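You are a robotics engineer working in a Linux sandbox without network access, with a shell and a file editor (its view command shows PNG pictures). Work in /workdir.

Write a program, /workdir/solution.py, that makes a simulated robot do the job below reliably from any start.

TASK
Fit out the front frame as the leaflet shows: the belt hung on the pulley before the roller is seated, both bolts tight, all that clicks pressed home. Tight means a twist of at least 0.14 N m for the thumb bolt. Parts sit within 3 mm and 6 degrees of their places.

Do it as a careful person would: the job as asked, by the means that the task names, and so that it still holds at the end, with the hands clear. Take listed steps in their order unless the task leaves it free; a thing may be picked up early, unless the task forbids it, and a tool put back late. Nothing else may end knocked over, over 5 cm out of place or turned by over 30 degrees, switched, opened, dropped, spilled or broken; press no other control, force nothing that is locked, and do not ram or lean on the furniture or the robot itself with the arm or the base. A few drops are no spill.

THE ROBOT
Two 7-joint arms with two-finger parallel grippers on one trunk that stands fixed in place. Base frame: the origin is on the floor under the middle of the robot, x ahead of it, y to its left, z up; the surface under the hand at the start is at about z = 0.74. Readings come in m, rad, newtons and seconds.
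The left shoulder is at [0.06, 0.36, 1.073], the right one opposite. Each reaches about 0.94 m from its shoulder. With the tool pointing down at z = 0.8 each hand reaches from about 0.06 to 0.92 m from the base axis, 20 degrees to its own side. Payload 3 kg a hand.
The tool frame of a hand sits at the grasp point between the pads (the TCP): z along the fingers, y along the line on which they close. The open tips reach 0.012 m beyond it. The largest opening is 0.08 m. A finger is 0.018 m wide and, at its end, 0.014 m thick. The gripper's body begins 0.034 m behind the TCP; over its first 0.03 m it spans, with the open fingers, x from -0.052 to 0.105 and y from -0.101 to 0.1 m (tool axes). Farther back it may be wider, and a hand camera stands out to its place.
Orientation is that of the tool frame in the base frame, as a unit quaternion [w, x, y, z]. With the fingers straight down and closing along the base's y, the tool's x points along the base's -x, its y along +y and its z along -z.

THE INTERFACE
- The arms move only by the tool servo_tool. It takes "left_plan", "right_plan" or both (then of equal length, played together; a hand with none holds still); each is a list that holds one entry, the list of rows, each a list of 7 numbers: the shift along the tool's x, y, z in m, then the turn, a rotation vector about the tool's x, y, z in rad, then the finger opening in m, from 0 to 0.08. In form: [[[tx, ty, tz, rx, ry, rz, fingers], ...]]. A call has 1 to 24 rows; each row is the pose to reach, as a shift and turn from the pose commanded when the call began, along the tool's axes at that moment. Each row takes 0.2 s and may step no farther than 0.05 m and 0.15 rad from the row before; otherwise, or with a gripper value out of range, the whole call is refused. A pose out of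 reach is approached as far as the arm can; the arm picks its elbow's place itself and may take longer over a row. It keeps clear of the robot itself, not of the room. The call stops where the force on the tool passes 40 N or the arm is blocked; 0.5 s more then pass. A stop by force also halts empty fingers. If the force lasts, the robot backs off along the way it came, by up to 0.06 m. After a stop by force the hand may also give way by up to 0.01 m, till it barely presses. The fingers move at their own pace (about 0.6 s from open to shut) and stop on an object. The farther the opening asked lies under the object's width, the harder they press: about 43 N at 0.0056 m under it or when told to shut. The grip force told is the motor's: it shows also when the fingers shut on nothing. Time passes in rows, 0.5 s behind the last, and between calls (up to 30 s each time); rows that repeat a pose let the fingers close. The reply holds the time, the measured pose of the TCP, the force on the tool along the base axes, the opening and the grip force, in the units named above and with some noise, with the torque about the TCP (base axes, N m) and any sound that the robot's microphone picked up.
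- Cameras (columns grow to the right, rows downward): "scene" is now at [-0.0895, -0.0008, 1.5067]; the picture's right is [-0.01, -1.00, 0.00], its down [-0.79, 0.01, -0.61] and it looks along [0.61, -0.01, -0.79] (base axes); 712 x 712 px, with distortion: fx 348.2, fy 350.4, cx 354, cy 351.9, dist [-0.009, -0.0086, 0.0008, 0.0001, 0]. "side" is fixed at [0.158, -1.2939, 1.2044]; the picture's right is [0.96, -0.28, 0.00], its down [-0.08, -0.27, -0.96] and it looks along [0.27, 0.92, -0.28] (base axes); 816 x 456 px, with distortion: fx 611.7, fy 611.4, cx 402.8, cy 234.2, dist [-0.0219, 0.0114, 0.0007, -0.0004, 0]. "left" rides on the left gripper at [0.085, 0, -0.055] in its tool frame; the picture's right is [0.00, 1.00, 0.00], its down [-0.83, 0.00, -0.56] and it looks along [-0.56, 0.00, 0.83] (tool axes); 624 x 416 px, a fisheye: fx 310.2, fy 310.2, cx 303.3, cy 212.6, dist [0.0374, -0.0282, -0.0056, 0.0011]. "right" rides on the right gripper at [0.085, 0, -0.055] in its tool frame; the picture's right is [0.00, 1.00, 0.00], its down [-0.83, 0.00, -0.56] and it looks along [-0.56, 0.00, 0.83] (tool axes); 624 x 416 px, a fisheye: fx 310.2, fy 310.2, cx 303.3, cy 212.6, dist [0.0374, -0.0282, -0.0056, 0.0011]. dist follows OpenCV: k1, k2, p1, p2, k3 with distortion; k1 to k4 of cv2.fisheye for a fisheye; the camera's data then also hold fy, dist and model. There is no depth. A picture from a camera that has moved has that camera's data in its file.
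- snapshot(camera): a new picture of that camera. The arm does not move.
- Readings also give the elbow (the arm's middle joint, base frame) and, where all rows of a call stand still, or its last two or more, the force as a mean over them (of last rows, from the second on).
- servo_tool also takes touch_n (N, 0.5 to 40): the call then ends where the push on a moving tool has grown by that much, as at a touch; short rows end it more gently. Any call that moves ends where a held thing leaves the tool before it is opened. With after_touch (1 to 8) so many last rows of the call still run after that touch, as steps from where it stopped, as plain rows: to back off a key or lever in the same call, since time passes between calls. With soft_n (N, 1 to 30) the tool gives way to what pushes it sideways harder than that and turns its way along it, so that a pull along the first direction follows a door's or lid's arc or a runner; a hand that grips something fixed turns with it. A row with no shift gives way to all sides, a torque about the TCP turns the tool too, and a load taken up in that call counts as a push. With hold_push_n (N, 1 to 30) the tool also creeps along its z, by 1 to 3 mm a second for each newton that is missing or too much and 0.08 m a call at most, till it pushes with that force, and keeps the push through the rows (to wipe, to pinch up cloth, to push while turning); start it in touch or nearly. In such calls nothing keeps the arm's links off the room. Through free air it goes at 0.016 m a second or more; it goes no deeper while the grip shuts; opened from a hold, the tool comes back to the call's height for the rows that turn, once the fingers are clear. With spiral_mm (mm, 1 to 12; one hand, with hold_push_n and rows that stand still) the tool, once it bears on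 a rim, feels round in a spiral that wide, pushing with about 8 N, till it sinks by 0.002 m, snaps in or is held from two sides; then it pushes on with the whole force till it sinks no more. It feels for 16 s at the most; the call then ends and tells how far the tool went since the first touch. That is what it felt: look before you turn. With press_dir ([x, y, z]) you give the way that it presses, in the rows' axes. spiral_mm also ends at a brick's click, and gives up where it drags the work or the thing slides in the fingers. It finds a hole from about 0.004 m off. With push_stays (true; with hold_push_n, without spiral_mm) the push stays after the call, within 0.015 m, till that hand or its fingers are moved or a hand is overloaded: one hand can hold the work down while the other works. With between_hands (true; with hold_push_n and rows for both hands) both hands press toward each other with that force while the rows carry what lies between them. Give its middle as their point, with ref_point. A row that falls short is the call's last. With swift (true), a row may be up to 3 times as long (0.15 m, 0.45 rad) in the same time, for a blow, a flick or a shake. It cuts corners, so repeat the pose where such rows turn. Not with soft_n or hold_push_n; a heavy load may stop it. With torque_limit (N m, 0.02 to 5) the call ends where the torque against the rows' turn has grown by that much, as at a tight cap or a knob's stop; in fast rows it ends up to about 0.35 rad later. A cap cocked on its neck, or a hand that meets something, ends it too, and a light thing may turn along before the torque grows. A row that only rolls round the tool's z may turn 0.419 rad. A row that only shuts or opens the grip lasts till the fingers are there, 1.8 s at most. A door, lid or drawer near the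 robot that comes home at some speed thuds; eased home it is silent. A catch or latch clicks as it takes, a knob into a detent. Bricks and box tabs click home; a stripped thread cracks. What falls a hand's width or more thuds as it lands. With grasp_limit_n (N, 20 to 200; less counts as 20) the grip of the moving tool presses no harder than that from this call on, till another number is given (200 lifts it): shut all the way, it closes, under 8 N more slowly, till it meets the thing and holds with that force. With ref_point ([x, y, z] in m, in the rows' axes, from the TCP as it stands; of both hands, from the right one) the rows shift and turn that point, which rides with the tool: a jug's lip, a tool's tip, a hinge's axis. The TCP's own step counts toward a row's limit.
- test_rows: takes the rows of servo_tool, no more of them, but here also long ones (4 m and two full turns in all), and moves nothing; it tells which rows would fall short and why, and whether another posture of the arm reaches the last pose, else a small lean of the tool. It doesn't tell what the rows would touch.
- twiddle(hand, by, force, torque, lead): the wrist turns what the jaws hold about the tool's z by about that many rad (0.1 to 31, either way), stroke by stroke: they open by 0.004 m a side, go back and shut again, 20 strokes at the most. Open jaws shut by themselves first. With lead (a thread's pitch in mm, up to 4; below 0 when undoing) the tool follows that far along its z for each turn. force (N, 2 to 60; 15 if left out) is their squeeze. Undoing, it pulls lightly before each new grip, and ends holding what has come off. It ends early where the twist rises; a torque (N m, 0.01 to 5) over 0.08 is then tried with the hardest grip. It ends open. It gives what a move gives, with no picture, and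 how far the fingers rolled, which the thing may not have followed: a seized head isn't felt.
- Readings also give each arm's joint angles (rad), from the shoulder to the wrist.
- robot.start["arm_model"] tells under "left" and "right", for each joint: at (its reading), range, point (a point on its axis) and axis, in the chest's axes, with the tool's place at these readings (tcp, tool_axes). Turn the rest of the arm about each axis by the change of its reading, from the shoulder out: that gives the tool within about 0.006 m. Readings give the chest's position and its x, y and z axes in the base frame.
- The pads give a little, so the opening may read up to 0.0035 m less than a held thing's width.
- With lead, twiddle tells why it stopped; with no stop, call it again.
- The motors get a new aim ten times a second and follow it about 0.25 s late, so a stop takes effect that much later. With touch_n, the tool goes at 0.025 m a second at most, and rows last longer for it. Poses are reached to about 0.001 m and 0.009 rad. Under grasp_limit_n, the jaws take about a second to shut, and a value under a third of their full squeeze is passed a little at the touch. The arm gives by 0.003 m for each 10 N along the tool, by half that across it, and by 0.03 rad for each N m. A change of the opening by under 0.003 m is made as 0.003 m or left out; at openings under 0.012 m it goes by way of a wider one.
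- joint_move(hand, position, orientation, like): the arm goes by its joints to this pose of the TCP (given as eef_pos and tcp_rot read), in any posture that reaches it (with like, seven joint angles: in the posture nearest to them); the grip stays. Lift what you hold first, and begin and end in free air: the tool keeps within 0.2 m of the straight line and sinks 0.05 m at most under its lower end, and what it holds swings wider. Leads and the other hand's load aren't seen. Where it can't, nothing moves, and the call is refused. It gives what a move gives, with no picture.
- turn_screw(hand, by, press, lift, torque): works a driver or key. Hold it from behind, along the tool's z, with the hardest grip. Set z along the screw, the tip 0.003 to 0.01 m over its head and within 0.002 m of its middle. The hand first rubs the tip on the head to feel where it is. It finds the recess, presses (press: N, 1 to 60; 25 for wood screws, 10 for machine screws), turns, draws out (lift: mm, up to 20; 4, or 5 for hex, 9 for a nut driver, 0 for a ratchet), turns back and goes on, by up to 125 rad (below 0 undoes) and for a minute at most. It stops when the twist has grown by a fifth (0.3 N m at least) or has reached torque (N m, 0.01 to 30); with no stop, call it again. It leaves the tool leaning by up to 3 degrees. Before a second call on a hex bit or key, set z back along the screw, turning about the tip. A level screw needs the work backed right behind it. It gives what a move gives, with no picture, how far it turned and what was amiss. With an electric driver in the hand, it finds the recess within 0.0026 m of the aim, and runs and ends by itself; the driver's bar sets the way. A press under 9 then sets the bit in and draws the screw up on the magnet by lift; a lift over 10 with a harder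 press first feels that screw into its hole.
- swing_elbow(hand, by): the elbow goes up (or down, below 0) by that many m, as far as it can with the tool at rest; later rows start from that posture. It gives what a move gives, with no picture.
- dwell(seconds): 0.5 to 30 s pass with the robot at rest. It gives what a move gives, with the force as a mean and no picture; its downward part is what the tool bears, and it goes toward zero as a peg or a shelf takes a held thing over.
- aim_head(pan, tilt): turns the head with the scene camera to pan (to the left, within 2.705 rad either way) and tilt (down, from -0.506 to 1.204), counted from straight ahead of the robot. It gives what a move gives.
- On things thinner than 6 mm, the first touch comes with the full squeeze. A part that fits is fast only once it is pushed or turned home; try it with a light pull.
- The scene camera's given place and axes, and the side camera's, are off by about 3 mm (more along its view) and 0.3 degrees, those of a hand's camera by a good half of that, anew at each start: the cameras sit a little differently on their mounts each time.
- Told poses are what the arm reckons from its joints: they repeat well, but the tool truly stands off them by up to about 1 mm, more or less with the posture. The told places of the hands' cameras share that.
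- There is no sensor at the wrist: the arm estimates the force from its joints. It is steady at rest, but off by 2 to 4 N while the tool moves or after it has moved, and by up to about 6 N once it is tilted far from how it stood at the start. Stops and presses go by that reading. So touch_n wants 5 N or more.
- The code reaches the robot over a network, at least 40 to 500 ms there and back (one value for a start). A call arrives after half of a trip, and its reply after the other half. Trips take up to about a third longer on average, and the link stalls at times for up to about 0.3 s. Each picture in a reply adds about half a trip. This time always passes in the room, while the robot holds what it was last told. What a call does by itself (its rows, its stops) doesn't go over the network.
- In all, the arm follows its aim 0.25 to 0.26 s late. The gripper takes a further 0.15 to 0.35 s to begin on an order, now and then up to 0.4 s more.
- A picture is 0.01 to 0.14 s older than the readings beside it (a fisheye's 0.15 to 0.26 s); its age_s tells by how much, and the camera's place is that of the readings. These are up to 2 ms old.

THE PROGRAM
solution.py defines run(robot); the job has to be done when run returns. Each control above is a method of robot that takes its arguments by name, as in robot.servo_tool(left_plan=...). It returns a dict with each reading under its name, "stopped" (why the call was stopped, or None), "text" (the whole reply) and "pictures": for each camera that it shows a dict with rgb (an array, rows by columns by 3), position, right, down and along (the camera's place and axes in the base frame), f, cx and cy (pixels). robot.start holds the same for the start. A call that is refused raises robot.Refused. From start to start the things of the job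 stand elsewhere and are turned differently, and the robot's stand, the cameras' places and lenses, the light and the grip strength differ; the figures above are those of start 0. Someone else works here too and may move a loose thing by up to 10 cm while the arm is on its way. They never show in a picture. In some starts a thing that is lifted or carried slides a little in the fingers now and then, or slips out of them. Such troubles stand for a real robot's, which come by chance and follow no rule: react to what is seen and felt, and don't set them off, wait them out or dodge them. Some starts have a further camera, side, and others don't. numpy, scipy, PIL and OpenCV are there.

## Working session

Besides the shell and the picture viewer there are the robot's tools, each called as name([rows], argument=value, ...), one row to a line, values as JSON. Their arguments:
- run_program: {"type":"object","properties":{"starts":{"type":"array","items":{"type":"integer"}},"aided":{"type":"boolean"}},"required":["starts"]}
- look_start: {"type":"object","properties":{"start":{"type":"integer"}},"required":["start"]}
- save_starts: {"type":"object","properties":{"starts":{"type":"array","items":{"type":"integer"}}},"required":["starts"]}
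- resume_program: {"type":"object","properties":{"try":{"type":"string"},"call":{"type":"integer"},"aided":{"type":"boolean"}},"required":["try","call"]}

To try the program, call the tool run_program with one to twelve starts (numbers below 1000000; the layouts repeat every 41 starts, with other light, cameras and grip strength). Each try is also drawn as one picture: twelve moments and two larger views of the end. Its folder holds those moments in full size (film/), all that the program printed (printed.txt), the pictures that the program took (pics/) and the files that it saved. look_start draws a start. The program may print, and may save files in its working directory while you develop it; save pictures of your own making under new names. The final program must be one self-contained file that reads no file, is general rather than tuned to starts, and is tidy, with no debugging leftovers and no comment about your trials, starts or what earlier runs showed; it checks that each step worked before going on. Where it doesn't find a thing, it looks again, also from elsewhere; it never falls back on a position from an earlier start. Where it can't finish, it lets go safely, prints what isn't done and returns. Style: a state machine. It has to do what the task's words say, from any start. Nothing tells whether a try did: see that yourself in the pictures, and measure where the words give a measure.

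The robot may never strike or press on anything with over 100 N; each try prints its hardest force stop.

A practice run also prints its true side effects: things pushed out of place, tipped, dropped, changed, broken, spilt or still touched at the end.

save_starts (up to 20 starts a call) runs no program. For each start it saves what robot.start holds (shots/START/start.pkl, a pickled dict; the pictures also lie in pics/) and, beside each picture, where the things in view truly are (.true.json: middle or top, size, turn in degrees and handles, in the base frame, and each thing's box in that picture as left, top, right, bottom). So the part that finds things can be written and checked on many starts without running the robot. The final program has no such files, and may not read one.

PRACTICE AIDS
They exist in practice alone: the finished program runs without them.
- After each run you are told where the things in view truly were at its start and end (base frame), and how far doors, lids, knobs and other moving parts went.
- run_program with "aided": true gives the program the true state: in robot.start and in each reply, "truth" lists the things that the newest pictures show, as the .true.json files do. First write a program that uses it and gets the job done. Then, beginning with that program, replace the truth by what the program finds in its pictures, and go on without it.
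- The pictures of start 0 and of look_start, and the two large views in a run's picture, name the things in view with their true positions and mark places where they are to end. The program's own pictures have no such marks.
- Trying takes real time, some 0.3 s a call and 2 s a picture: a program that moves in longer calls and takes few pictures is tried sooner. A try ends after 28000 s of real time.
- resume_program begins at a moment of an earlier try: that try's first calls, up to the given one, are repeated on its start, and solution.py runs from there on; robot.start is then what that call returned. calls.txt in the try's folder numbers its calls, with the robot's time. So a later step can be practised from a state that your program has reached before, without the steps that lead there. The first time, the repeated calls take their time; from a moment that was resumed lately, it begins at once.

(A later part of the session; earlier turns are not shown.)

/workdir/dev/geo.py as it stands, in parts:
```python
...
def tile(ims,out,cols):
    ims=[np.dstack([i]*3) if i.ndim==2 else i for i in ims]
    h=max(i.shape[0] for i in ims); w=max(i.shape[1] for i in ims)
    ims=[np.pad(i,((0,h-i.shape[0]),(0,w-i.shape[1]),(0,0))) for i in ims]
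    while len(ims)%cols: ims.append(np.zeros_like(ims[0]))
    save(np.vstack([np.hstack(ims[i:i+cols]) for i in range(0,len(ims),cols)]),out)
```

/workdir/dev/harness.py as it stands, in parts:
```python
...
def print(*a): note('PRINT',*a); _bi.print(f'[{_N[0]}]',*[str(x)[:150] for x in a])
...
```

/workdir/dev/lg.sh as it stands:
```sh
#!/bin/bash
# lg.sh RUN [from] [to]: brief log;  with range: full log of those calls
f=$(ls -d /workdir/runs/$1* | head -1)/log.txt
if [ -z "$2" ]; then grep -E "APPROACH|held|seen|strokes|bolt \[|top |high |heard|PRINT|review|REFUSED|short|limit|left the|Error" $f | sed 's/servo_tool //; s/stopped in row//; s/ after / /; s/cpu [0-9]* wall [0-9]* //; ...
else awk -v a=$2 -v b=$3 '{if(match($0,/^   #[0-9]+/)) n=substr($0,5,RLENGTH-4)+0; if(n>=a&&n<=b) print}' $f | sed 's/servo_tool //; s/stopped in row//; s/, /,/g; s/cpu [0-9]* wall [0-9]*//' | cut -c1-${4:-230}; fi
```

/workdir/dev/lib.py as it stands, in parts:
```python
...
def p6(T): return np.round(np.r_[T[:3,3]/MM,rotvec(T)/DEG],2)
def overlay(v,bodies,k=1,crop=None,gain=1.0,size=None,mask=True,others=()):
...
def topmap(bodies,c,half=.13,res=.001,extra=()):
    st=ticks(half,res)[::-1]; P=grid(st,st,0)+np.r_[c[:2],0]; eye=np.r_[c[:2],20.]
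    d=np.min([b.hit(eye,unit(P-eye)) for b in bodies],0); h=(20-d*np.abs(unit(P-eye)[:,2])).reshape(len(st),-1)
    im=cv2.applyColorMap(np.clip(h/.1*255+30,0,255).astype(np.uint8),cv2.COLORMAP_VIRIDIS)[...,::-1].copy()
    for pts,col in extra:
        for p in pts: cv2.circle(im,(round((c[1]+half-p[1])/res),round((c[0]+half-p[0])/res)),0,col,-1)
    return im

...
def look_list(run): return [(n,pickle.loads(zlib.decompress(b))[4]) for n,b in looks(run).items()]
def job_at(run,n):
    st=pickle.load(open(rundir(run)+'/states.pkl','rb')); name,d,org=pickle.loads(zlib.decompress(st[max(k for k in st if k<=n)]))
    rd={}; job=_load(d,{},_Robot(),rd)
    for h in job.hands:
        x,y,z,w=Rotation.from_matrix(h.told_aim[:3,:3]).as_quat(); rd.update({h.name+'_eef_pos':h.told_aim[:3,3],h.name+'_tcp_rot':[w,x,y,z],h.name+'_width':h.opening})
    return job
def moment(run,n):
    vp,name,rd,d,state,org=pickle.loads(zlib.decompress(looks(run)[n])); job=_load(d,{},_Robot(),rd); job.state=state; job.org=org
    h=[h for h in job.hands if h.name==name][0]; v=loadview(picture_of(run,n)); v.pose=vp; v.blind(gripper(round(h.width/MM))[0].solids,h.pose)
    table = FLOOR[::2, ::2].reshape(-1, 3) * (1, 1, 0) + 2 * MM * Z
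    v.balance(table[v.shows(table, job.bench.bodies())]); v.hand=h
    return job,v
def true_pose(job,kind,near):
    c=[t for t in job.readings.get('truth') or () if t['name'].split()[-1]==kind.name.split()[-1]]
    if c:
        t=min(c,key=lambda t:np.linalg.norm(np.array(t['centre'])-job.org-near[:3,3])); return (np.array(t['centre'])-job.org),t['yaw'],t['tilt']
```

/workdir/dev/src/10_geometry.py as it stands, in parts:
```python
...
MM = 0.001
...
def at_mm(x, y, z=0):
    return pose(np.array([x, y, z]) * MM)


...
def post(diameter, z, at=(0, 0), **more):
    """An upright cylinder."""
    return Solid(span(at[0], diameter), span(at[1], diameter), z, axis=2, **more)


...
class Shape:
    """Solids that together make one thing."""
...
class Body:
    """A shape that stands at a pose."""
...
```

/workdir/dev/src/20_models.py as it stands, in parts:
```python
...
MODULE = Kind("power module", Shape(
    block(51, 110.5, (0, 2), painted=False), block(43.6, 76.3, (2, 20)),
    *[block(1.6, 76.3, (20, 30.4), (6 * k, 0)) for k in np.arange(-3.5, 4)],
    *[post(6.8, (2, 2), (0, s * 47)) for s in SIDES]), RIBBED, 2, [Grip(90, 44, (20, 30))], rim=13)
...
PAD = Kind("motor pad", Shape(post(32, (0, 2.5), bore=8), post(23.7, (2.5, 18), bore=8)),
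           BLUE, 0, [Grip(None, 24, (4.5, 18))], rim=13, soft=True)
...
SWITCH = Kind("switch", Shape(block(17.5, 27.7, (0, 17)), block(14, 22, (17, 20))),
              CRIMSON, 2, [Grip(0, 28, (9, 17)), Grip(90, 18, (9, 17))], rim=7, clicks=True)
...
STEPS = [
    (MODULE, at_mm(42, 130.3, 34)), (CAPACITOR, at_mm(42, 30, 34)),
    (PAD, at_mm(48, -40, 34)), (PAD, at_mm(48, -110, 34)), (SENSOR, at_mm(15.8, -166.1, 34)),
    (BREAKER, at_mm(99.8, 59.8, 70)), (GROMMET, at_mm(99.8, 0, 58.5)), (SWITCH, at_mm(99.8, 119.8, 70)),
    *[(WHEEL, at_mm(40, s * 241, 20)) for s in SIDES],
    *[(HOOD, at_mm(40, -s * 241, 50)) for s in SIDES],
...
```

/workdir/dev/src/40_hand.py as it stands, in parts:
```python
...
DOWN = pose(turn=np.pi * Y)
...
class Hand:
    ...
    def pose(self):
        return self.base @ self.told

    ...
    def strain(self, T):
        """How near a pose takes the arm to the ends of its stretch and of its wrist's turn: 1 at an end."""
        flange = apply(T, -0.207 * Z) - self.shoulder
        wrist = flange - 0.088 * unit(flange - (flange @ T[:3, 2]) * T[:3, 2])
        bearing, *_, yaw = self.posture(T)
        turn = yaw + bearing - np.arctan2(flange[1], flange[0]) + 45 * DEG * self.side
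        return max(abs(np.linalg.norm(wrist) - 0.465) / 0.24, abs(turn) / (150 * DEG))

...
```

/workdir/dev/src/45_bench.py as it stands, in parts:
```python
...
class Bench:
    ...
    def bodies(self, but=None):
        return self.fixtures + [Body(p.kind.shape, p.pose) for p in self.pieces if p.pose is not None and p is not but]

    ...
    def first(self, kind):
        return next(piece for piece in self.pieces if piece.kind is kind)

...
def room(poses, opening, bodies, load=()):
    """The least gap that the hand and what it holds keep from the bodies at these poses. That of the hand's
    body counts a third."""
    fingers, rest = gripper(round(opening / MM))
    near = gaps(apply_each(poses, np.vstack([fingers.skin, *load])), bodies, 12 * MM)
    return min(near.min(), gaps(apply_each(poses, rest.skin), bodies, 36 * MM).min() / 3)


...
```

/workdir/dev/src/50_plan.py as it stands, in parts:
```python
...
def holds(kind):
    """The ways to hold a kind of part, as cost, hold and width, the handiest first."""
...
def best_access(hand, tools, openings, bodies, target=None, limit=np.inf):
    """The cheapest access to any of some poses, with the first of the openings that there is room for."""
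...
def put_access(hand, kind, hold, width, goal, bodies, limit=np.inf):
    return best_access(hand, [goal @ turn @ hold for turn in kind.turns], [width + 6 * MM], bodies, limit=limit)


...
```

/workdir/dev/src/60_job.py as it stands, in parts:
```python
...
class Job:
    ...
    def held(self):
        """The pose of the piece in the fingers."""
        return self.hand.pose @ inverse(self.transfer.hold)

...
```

```bash
cd /workdir/dev; ./lg.sh 017_start1 | head -24; ./lg.sh 017_start2 | head -60; grep -h "frame\|leaflet\|stand" ../runs/017_start2/log.txt | head -12
```

```text
  stand thumb bolt [24.6,403.9,2.7,0,0,0] 1.72 0.98
  stand thumb bolt [25.1,-404.4,2.7,0,0,0] 1.70 1.00
  stand thumb bolt [25.1,-404.4,2.7,0,0,0] 1.70 1.00
== APPROACH power module #20 try 1 | right cost 0.37 piece [-188.8,387.8,0.1,0,0,-3] hold [0,0,33.4,0,0,93] open 58.15 way 2 aside  seen [0.2,1.8,0,0,0,0.3] 1.45 1.00;
  review thumb bolt [24.6,403.9,2.7,0,0,0] 0.75 0.65
held 1.34 0.96 [-0.4,-0.6,9,0.2,-1.4,-0.6] 1.40 0.92 [0.5,-0.2,2.9,0,9.5,-0.4]  seen [0.1,-1.3,0,0,0,1.9] 1.48 1.00;
== APPROACH power module #44 try 2 | right cost 5.42 piece [236.5,-227.1,0,0,0,1.9] hold [0,0.5,33.4,-7.9,7.9,89.8] open 56.00 way 2   seen [0.5,0.5,0,0,0,0] 1.52 1.00;
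held 1.95 0.93 [-0.8,-0.5,0.4,-0.1,0.6,0.1] 1.95 0.93 [-0.8,-0.5,0.4,-0.1,0.6,0.1]  high 0.28;  high 0.28;  seen [0.2,0.4,0,0,0,0.2] 1.33 0.99;  top 0.01;  top 0.01;
== APPROACH capacitor #64 try 1 | left cost 1.20 piece [-126,372.7,0,0,0,0] hold [0.5,0,27.4,0,10,0] open 37.00 way 2   seen [-0.3,0.9,0,0,0,0] 1.63 1.00;
   #73 left rows=24 t=186 p=[42.4,39,113] F=[-1,1,-1] w=0 g=25  23 (left hand): the held thing left the tool; the commanded pose is now the measured one
PRINT capacitor,carry:  23 (left hand): the held thing left the tool; the commanded pose is now the measured one
   #79 test_rows right rows=4 right hand would fall short: row 3,4 (row 3: the arm would meet the other arm; short by 0.308 m and 1.117 rad; no clear posture reaches the 
  review thumb bolt [24.6,403.9,2.7,0,0,0] 0.80 0.61
   #147 test_rows right rows=4 right hand would fall short: row 3,4 (row 3: the arm would meet the other arm; short by 0.113 m and 0 rad; another posture of the arm reach
   #148 test_rows right rows=3 right hand would fall short: row 2,3 (row 2: the arm would meet the other arm; short by 0.018 m and 0.07 rad; no clear posture reaches the 
   #149 test_rows right rows=4 right hand would fall short: row 3,4 (row 3: the arm would meet the other arm; short by 0.021 m and 0.105 rad; no clear posture reaches the
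   #168 test_rows left rows=4 left hand would fall short: row 3,4 (row 3: joint 7 at its end (1 is at the shoulder); short by 0.03 m and 0.559 rad; another posture of the
   #169 test_rows left rows=4 left hand would fall short: row 3,4 (row 3: joint 7 at its end (1 is at the shoulder); short by 0.042 m and 0.576 rad; another posture of th
   #173 test_rows left rows=4 left hand would fall short: row 3,4 (row 3: joint 7 at its end (1 is at the shoulder); short by 0.03 m and 0.559 rad; another posture of the
   #174 test_rows left rows=4 left hand would fall short: row 3,4 (row 3: joint 7 at its end (1 is at the shoulder); short by 0.042 m and 0.576 rad; another posture of th
   #175 test_rows left rows=4 left hand would fall short: row 3,4 (row 3: joint 7 at its end (1 is at the shoulder); short by 0.018 m and 0.332 rad; another posture of th
   #176 test_rows left rows=4 left hand would fall short: row 3,4 (row 3: joint 2,7 at its end (1 is at the shoulder); short by 0.026 m and 0.489 rad; another posture of 
PRINT Not done: ['capacitor','motor pad','motor pad','sensor','breaker','cord grommet','switch','wheel','wheel','hood','hood','belt','roller','thumb bolt','thumb bolt','b

  stand thumb bolt [25.4,405.1,2.7,0,0,0] 1.72 1.00
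  stand thumb bolt [25,-405.2,2.6,0,0,0] 1.57 1.00
  stand thumb bolt [25,-405.2,2.6,0,0,0] 1.57 1.00
== APPROACH power module #25 try 1 | right cost 7.25 piece [-201.7,365.4,0.2,0,0,12.9] hold [0,0.5,33.4,-7.9,7.9,89.8] open 56.00 way 2   seen [-2.1,0.5,0,0,0,-0.2] 1.49 1.00;
held 1.88 0.89 [0.1,-1,-0.8,0,0.6,0] 1.88 0.89 [0.1,-1,-0.8,0,0.6,0]  high 0.52;  high 0.32;  seen [0.3,0.3,0,0,0,0] 1.35 0.99;  top -0.04;  top -0.04;
== APPROACH capacitor #46 try 1 | left cost 1.09 piece [-123.7,429,0.1,0,0,0] hold [0.5,0,27.4,0,10,0] open 37.00 way 2   seen [0.2,-0.2,0,0,0,0] 1.72 1.00;
held 1.59 0.55 [0.2,-1.3,-0.7,0,0.3,0] 1.59 0.55 [0.2,-1.3,-0.7,0,0.3,0]  high 0.70;  high 0.50;  seen [0.5,-0.2,0.1,0,0,0] 1.65 0.78;  top 0.59;  top 0.59;
== APPROACH motor pad #68 try 1 | left cost 0.20 piece [141.7,356.7,-0.1,0,0,0] hold [0,0,16.5,0,0,0] open 36.00 way 2   seen [-0.2,0.3,0,0,0,0] 1.66 1.00;
PRINT motor pad,grasp: the fingers closed to 20 mm
== APPROACH motor pad #81 try 4 | left cost 0.19 piece [141.2,355.4,0,0,0,0] hold [0,0,16.5,0,0,0] open 36.00 way 2   seen [0,-0.1,0,0,0,0] 1.63 1.00;
held 1.26 0.60 [-2.4,-0.1,0.7,0,0.6,0] 1.26 0.60 [-2.4,-0.1,0.7,0,0.6,0]  high 9.79;
   #93 left rows=8 hold_push_n=12 spiral_mm=4 t=259 p=[47,-39.6,48.9] F=[2,0,2] w=30.3 g=26 the left tool went since the first touch: [-0.0034,-0.0004,-0.0119] |  8 (left  high -2.32;  high -2.72;  seen [-4.4,-4.4,0,0,0,0] 0.87 1.00;  top 10.73;  top 8.93;
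PRINT motor pad: not home
== APPROACH motor pad #102 try 5 | left cost 0.00 piece [48,-40,42.9,0,0,0] hold [0,0,16.5,0,0,0] open 36.00 way 2   seen [4.3,-0.8,0,0,0,0] 0.96 1.00;
held 1.21 0.55 [-5.7,0.7,4.9,0.1,0.8,-0.1] 1.21 0.55 [-5.7,0.7,4.9,0.1,0.8,-0.1]  high 6.50;  high -4.30;  seen [-0.2,0.1,0,0,0,0] 1.20 0.98;  top 0.64;  top -0.46;
== APPROACH motor pad #121 try 1 | right cost 0.73 piece [76.4,-450.1,-0.1,0,0,0] hold [0,0,16.5,0,0,0] open 36.00 way 2   seen [0,-1.6,0,0,0,0] 1.62 1.00;
held 1.53 0.51 [-1.1,0,1.7,0,0.7,0] 1.53 0.51 [-1.1,0,1.7,0,0.7,0]  high 10.47;
   #135 right rows=8 hold_push_n=12 spiral_mm=4 t=367 p=[48.3,-110.9,50.2] F=[1,-1,1] w=21.9 g=5 the right tool went since the first touch: [0.0006,-0.0009,-0.0106] |  8   high -1.93;
   #136 right rows=23 touch_n=27 t=370 p=[48.4,-110.9,50.4] F=[0,0,3] w=21.6 g=5  9 (right hand): the force on the tool passed its limit at 40 N (the readings are from th  high -1.73;  seen [0.5,-0.1,0,0,0,0] 1.58 1.00;  top -0.72;  top -1.32;
== APPROACH sensor #144 try 1 | right cost 7.39 piece [-77.5,-146.9,0,0,0,39.9] hold [0.5,0,46.5,0,10,0] open 28.00 way 2   seen [-0.1,0.3,0,0,0,-0.3] 1.77 1.00;
held 1.78 0.60 [-0.4,0.2,-1.2,-0.2,-0.2,0] 1.78 0.60 [-0.4,0.2,-1.2,-0.2,-0.2,0]  high 1.15;
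   #155 right rows=23 touch_n=27 t=420 p=[16.5,-166.1,79.1] F=[1,0,-1] w=15.3 g=26 heard: snap |  14 (right hand): TOUCH  high -0.35;  seen [0,0,0,0,0,0] 1.71 0.73;
== APPROACH breaker #159 try 1 | left cost 5.10 piece [-171,-246.2,-0.1,0,0,0] hold [1.5,0,23.9,0,30,0] open 28.00 way 2   seen [-0.3,0.2,0,0,0,0] 1.66 1.00;
held 1.64 0.53 [0.6,-1.4,0.6,0,0.4,-0.1] 1.64 0.53 [0.6,-1.4,0.6,0,0.4,-0.1]  high 1.10;
   #173 left rows=23 touch_n=27 t=472 p=[102.5,58.7,93.3] F=[2,0,2] w=15 g=26 heard: snap |  15 (left hand): TOUCH  high -0.80;  seen [0.3,-0.3,0,0,0,0] 1.75 0.85;
== APPROACH cord grommet #177 try 1 | right cost 1.81 piece [-130.1,301.8,0.1,0,0,94.6] hold [0.5,0,26.9,0,10,0] open 30.00 way 2   seen [-0.1,0.5,0,0,0,0.2] 1.58 1.00;
held 2.08 0.46 [-1.7,-0.4,0.8,0.4,1,-0.8] 2.08 0.46 [-1.7,-0.4,0.8,0.4,1,-0.8]  high 10.98;
   #191 right rows=8 hold_push_n=12 spiral_mm=4 t=521 p=[100.3,-0.5,85.4] F=[0,-1,1] w=16.5 g=26 the right tool went since the first touch: [0.0014,-0.0008,-0.0119] |  8   high -1.11;  high -1.11;  seen [1,-0.3,-0.1,0,0,-0.1] 1.55 0.90;  top -1.56;  top -1.66;
PRINT Not done: ['switch','wheel','wheel','hood','hood','belt','roller','thumb bolt','thumb bolt','bumper','cushion','bumper','cushion']
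  frame [497.9, -14.7, 740.0, 0.0, 0.0, 0.1] 1.29
  leaflet [181.5, -155.5, 0.0, -2.4, 29.9, 8.8]
  stand wheel [-59.6, 405.4, 4.4, -0.0, -0.0, 1.2] 1.25 1.00
  stand wheel [-60.0, -404.9, 4.3, -0.0, -0.0, 3.1] 1.11 1.00
  stand wheel [-60.0, -404.9, 4.3, -0.0, -0.0, 3.1] 1.11 1.00
  stand roller [-187.0, 0.2, 73.0, 0.0, 0.0, 0.0] 1.52 1.00
  stand thumb bolt [25.4, 405.1, 2.7, 0.0, -0.0, -0.0] 1.72 1.00
  stand thumb bolt [25.0, -405.2, 2.6, 0.0, -0.0, -0.0] 1.57 1.00
  stand thumb bolt [25.0, -405.2, 2.6, 0.0, -0.0, -0.0] 1.57 1.00
```

```bash
cd /workdir/dev; sed -i 's/|bolt \\\[|/|^  bolt|/; s/REFUSED|short|limit|/REFUSED|out of reach|/' lg.sh; ./lg.sh 017_start2 72 73; ./lg.sh 017_start2 86 97 200;  ./lg.sh 017_start2 128 137 160| grep -v TRUE; cat > a.py <<'E'
from lib import *
job=job_at('017_start2',201)
for p in job.bench.pieces:
    if p.kind is SWITCH: print(p6(p.pose)); sw=p
ims=[cv2.resize(topmap(job.bench.bodies(),sw.pose[:3,3]),(520,520))]
for n in (90,97,110,132):
    try: job,v=moment('017_start2',n)
    except KeyError: print(look_list('017_start2')); break
    ims.append(overlay(v,[],3 if n!=97 else 5,job.held[:3,3] if n!=97 else (.048,-.04,.045),1.3,(520,520),mask=False))
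job=job_at('017_start1',20); p=job.bench.first(MODULE); print(p6(p.pose))
for h in job.hands:
    for c,hold,w in holds(MODULE)[:5]:
        print(h.name,c,[(round(h.strain(p.pose@t@hold),2),round(room([p.pose@t@hold],w+.012,job.bench.bodies(p))/MM,1)) for t in MODULE.turns])
ns=[n for n,s in look_list('017_start1') if n>73]; job,v=moment('017_start1',ns[0]); ims.append(overlay(v,[],4,(.042,.06,.05),1.3,(520,520),mask=False))
tile(ims,'/tmp/o.png',3)
E
OMP_NUM_THREADS=1 python a.py
```

```text
   #72 left rows=20 touch_n=8 t=205 p=[142.2,356.3,16.2] F=[1,-2,4] w=35.7 g=0 
   #73 left rows=6 t=207 p=[142.2,356.6,17.4] F=[1,-3,6] w=19.8 g=22 
PRINT motor pad,grasp: the fingers closed to 20 mm
== RECOVER motor pad after #73 try 1 
   #86 left rows=6 t=236 p=[141.3,355.1,16.1] F=[1,-1,4] w=25.8 g=23 
   #87 left rows=6 t=238 p=[141.4,355.6,41.0] F=[1,-1,2] w=25.8 g=24 
== CARRY motor pad after #87 try 4 
   #88 left rows=24 t=244 p=[62.7,-15.6,180.6] F=[1,0,4] w=25.8 g=24 
   #89 left rows=10 t=247 p=[47.6,-40.6,75.5] F=[0,-2,3] w=25.8 g=24 
   #90 snapshot left  
      TRUE motor pad [48.0,-41.0,69.0] yaw -138.00 tilt 0 [0.8,0.819]
      TRUE motor pad [77.0,-450.0,9.0] yaw -73.00 tilt 0 [0.74,0.758]
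held 1.26 0.60 [-2.4,-0.1,0.7,-0.0,0.6,0.0] 1.26 0.60 [-2.4,-0.1,0.7,-0.0,0.6,0.0]
== INSERT motor pad after #90 try 4 
   #91 left rows=4 t=249 p=[50.0,-39.6,70.0] F=[2,-1,3] w=25.8 g=24 
   #92 left rows=15 touch_n=8 t=252 p=[50.5,-39.3,61.0] F=[0,-2,3] w=25.8 g=24  9 (left hand): TOUCH
  high 9.79
   #93 left rows=8 hold_push_n=12 spiral_mm=4 t=259 p=[47.0,-39.6,48.9] F=[2,0,2] w=30.3 g=26 the left tool went since the first touch: [-0.0034,-0.0004,-0.0119] |  8 (left hand): it sank and bears ag
  high -2.32
   #94 left rows=23 touch_n=27 t=263 p=[47.0,-40.1,48.5] F=[3,-1,2] w=30.3 g=26  14 (left hand): TOUCH
  high -2.72
== RELEASE motor pad after #94 try 4 
   #95 left rows=5 t=264 p=[47.1,-40.1,48.5] F=[3,-1,1] w=30.3 g=26 
   #96 left rows=9 t=267 p=[47.3,-40.4,98.1] F=[1,-1,2] w=30.3 g=27 
== INSPECT motor pad after #96 try 4 
   #97 left rows=8 t=270 p=[47.3,-40.4,98.1] F=[1,-1,2] w=79.8 g=0 
   #128 right rows=6 t=350 p=[76.9,-452.2,17.4] F=[0,0,1] w=21.9 g=4 
   #129 right rows=6 t=352 p=[77.2,-451.9,42.1] F=[2,-1,0] w=21.9 g=4 
== CARRY motor pad after #129 try 1 
   #130 right rows=24 t=358 p=[47.2,-110.2,82.9] F=[1,-1,0] w=21.9 g=4 
   #131 right rows=3 t=359 p=[47.4,-109.9,75.1] F=[2,0,0] w=21.9 g=5 
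   #132 snapshot right  
held 1.53 0.51 [-1.1,0.0,1.7,0.0,0.7,-0.0] 1.53 0.51 [-1.1,0.0,1.7,0.0,0.7,-0.0]
== INSERT motor pad after #132 try 1 
   #133 right rows=4 t=362 p=[46.7,-109.4,70.8] F=[1,0,0] w=21.9 g=4 
   #134 right rows=15 touch_n=8 t=364 p=[46.4,-109.1,62.6] F=[0,-1,1] w=21.9 g=5  6 (right hand): TOUCH
  high 10.47
   #135 right rows=8 hold_push_n=12 spiral_mm=4 t=367 p=[48.3,-110.9,50.2] F=[1,-1,1] w=21.9 g=5 the right tool went since the first touch: [0.0006,-0.0009,-0.0
  high -1.93
   #136 right rows=23 touch_n=27 t=370 p=[48.4,-110.9,50.4] F=[0,0,3] w=21.6 g=5  9 (right hand): the force on the tool passed its limit at 40 N (the readings a
  high -1.73
== RELEASE motor pad after #136 try 1 
   #137 right rows=5 t=372 p=[48.3,-111.1,50.2] F=[0,-1,2] w=30.3 g=1 
[-160.34  196.04    0.04   -0.      0.    114.68]
[(6, 'SEARCH'), (10, 'SEARCH'), (14, 'SEARCH'), (17, 'SEARCH'), (20, 'SEARCH'), (25, 'SEARCH'), (29, 'APPROACH'), (35, 'CARRY'), (42, 'INSPECT'), (51, 'APPROACH'), (57, 'CARRY'), (64, 'INSPECT'), (71, 'APPROACH'), (78, 'SEARCH'), (81, 'SEARCH'), (84, 'APPROACH'), (90, 'CARRY'), (98, 'INSPECT'), (105, 'APPROACH'), (110, 'CARRY'), (117, 'INSPECT'), (126, 'APPROACH'), (132, 'CARRY'), (140, 'INSPECT'), (147, 'APPROACH'), (152, 'CARRY'), (159, 'INSPECT'), (164, 'APPROACH'), (170, 'CARRY'), (177, 'INSPECT'), (182, 'APPROACH'), (188, 'CARRY'), (196, 'INSPECT')]
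[-188.78  387.77    0.06   -0.01    0.     -3.  ]
left 0.0 [(np.float64(1.15), np.float64(4.6)), (np.float64(1.15), np.float64(4.6))]
left 0.7142857142857142 [(np.float64(1.13), np.float64(6.0)), (np.float64(1.15), np.float64(4.4))]
left 0.7142857142857142 [(np.float64(1.15), np.float64(4.4)), (np.float64(1.13), np.float64(6.0))]
left 1.4285714285714284 [(np.float64(1.09), np.float64(4.9)), (np.float64(1.13), np.float64(4.1))]
left 1.4285714285714284 [(np.float64(1.13), np.float64(4.1)), (np.float64(1.09), np.float64(4.9))]
right 0.0 [(np.float64(0.95), np.float64(4.6)), (np.float64(1.01), np.float64(4.6))]
right 0.7142857142857142 [(np.float64(1.1), np.float64(6.0)), (np.float64(1.01), np.float64(4.4))]
right 0.7142857142857142 [(np.float64(0.82), np.float64(4.4)), (np.float64(1.1), np.float64(6.0))]
right 1.4285714285714284 [(np.float64(1.25), np.float64(4.9)), (np.float64(1.02), np.float64(4.1))]
right 1.4285714285714284 [(np.float64(0.72), np.float64(4.1)), (np.float64(1.25), np.float64(4.9))]
```

View /tmp/o.png

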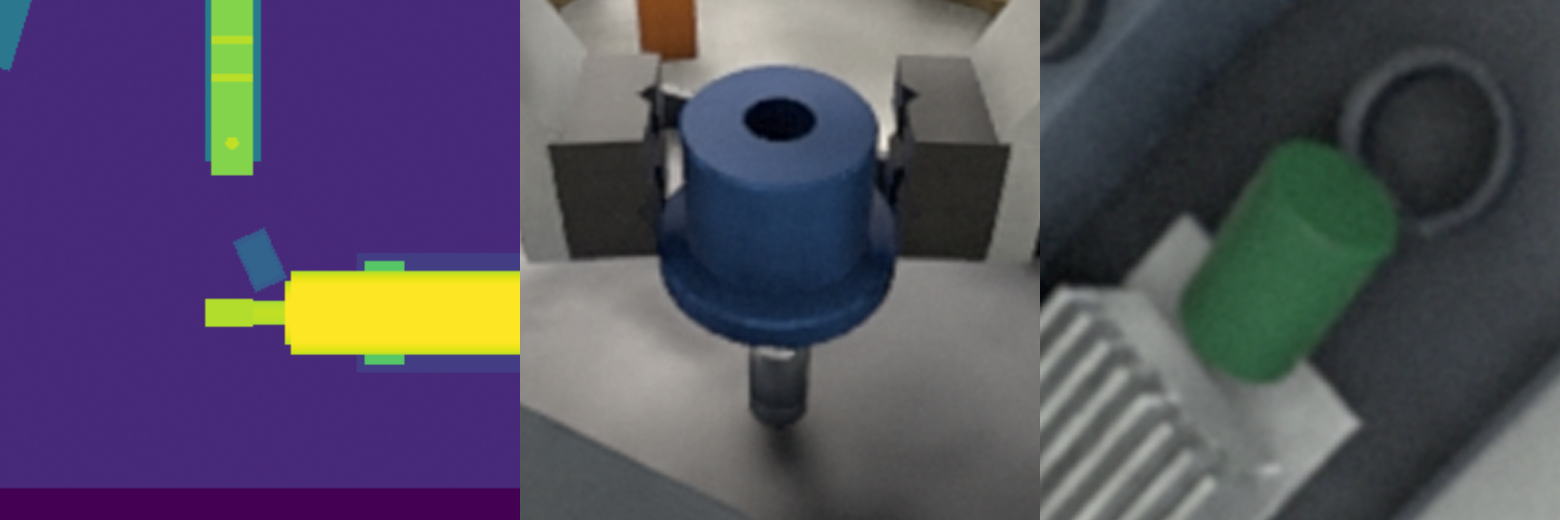

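```bash
cd /workdir/dev; cat > a.py <<'E'
from lib import *
job=job_at('017_start1',20); p=job.bench.first(MODULE); B=job.bench.bodies(p)
for h in job.hands:
    for c,hold,w in holds(MODULE):
        pk=best_access(h,[p.pose@t@hold for t in MODULE.turns],[w+.012,w+.006],B,Body(MODULE.shape,p.pose))
        pt=put_access(h,MODULE,hold,w,STEPS[0][1],B)
        if pk.way or (h.side<0 and c<2): print(h.name,round(c,1),p6(hold@DOWN),round(pk.cost,1),round(pt.cost,1),[round(h.strain(STEPS[0][1]@t@hold),2).item() for t in MODULE.turns],[round(room([STEPS[0][1]@t@hold],w+.006,B)/MM,1).item() for t in MODULE.turns])
P=Shape(post(32,(0,3.6),bore=8),post(24,(3.6,18),bore=8))
ims=[]
for n,T in ((71,at_mm(141.3,356.8,0)),(126,at_mm(76.8,-450.2,0)),(132,None),(140,at_mm(48,-110,34))):
    job,v=moment('017_start2',n); t=true_pose(job,PAD,job.held); print(t)
    if T is None: T=pose(t[0]-.009*Z)
    ims.append(overlay(v,[Body(P,T)],3.5 if n==132 else 5.5,T[:3,3]+.008*Z,1.6,(390,390),mask=False))
tile(ims,'/tmp/o.png',4)
E
OMP_NUM_THREADS=1 python a.py
```

```text
left 3.4 [  0.     2.23  34.72 -37.5   37.5   84.22] 4.3 inf [0.97, 0.39] [-1.5, -3.4]
left 5.4 [  0.     7.23  34.72 -37.5   37.5   84.22] 3.1 inf [0.96, 0.4] [-2.2, -3.4]
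right 0.0 [-0. -0. 32.  0. -0. 90.] 2.1 inf [0.53, 1.2] [1.0, 1.0]
right 0.7 [ 0.    0.52 33.38 -7.85  7.85 89.75] inf 4.6 [0.64, 1.18] [1.3, 0.5]
right 0.7 [-0.   -0.52 33.38  7.85 -7.85 89.75] 0.8 inf [0.44, 1.21] [0.5, 1.3]
right 1.4 [  0.     1.03  34.35 -15.69  15.69  89.  ] inf inf [0.76, 1.17] [0.7, -0.8]
right 1.4 [ -0.    -1.03  34.35  15.69 -15.69  89.  ] 0.5 inf [0.36, 1.22] [-0.8, 0.7]
right 2.0 [ -0.    -1.41  34.82  21.95 -21.95  88.04] 1.9 inf [0.31, 1.23] [-2.3, -0.3]
right 2.5 [ -0.    -1.72  34.99  27.41 -27.41  86.94] 3.9 inf [0.27, 1.24] [-3.1, -1.0]
right 2.7 [-0.   -5.52 33.38  7.85 -7.85 89.75] 0.6 inf [0.42, 1.21] [0.5, 1.3]
right 3.4 [ -0.    -6.03  34.35  15.69 -15.69  89.  ] 0.5 inf [0.34, 1.23] [-0.8, 0.7]
right 4.0 [ -0.    -6.41  34.82  21.95 -21.95  88.04] 2.8 inf [0.29, 1.23] [-2.3, -0.3]
(array([0.14, 0.36, 0.01]), -62.0, 0)
(array([ 0.08, -0.45,  0.01]), -73.0, 0)
(array([ 0.05, -0.11,  0.07]), -43.0, 0)
(array([ 0.05, -0.11,  0.04]), -42.0, 0)
```

View /tmp/o.png

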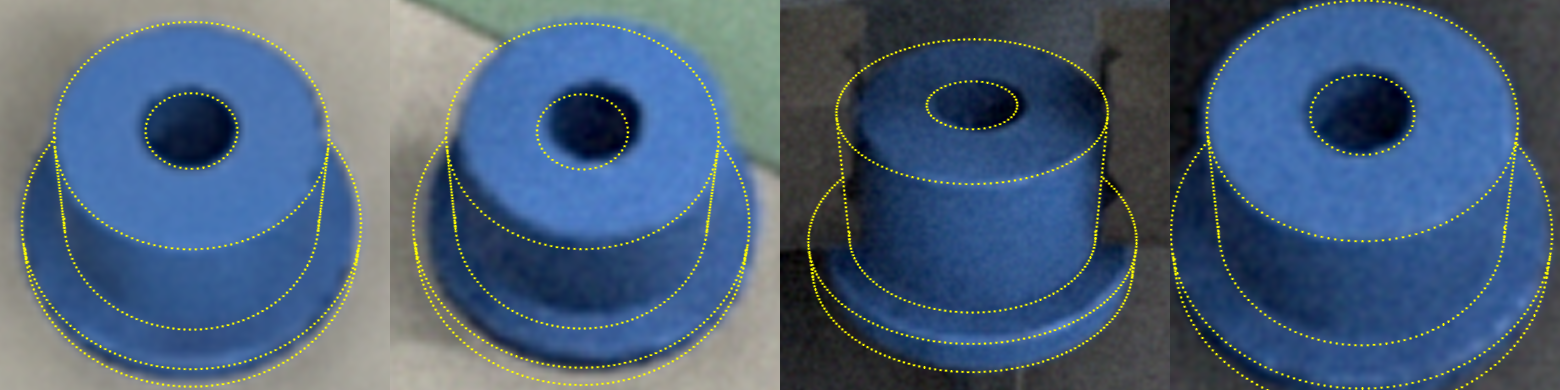

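```bash
cd /workdir/dev; ls; wc -l src/*.py harness.py lib.py
```

```text
a.py
base0.py
build.py
exp1.py
exp2.py
exp3.py
exp4.py
exp5.py
exp6.py
exp7.py
exp_head.py
ff.pkl
ff2.pkl
ff2.py
ff3.pkl
ff3.py
fitframe.py
fp.py
geo.py
harness.py
lg.sh
lib.py
lib0.py
old_geometry.py
old_hand.py
old_plan.py
sh.py
src
sub.py
t1.py
t10.py
t11.py
t2.py
t3.py
t4.py
t5.py
t6.py
t7.py
t8.py
t9.py
   311 src/10_geometry.py
   166 src/20_models.py
   255 src/30_vision.py
   149 src/35_find.py
   192 src/40_hand.py
   125 src/45_bench.py
   230 src/50_plan.py
   350 src/60_job.py
    93 harness.py
   102 lib.py
  1973 total
```

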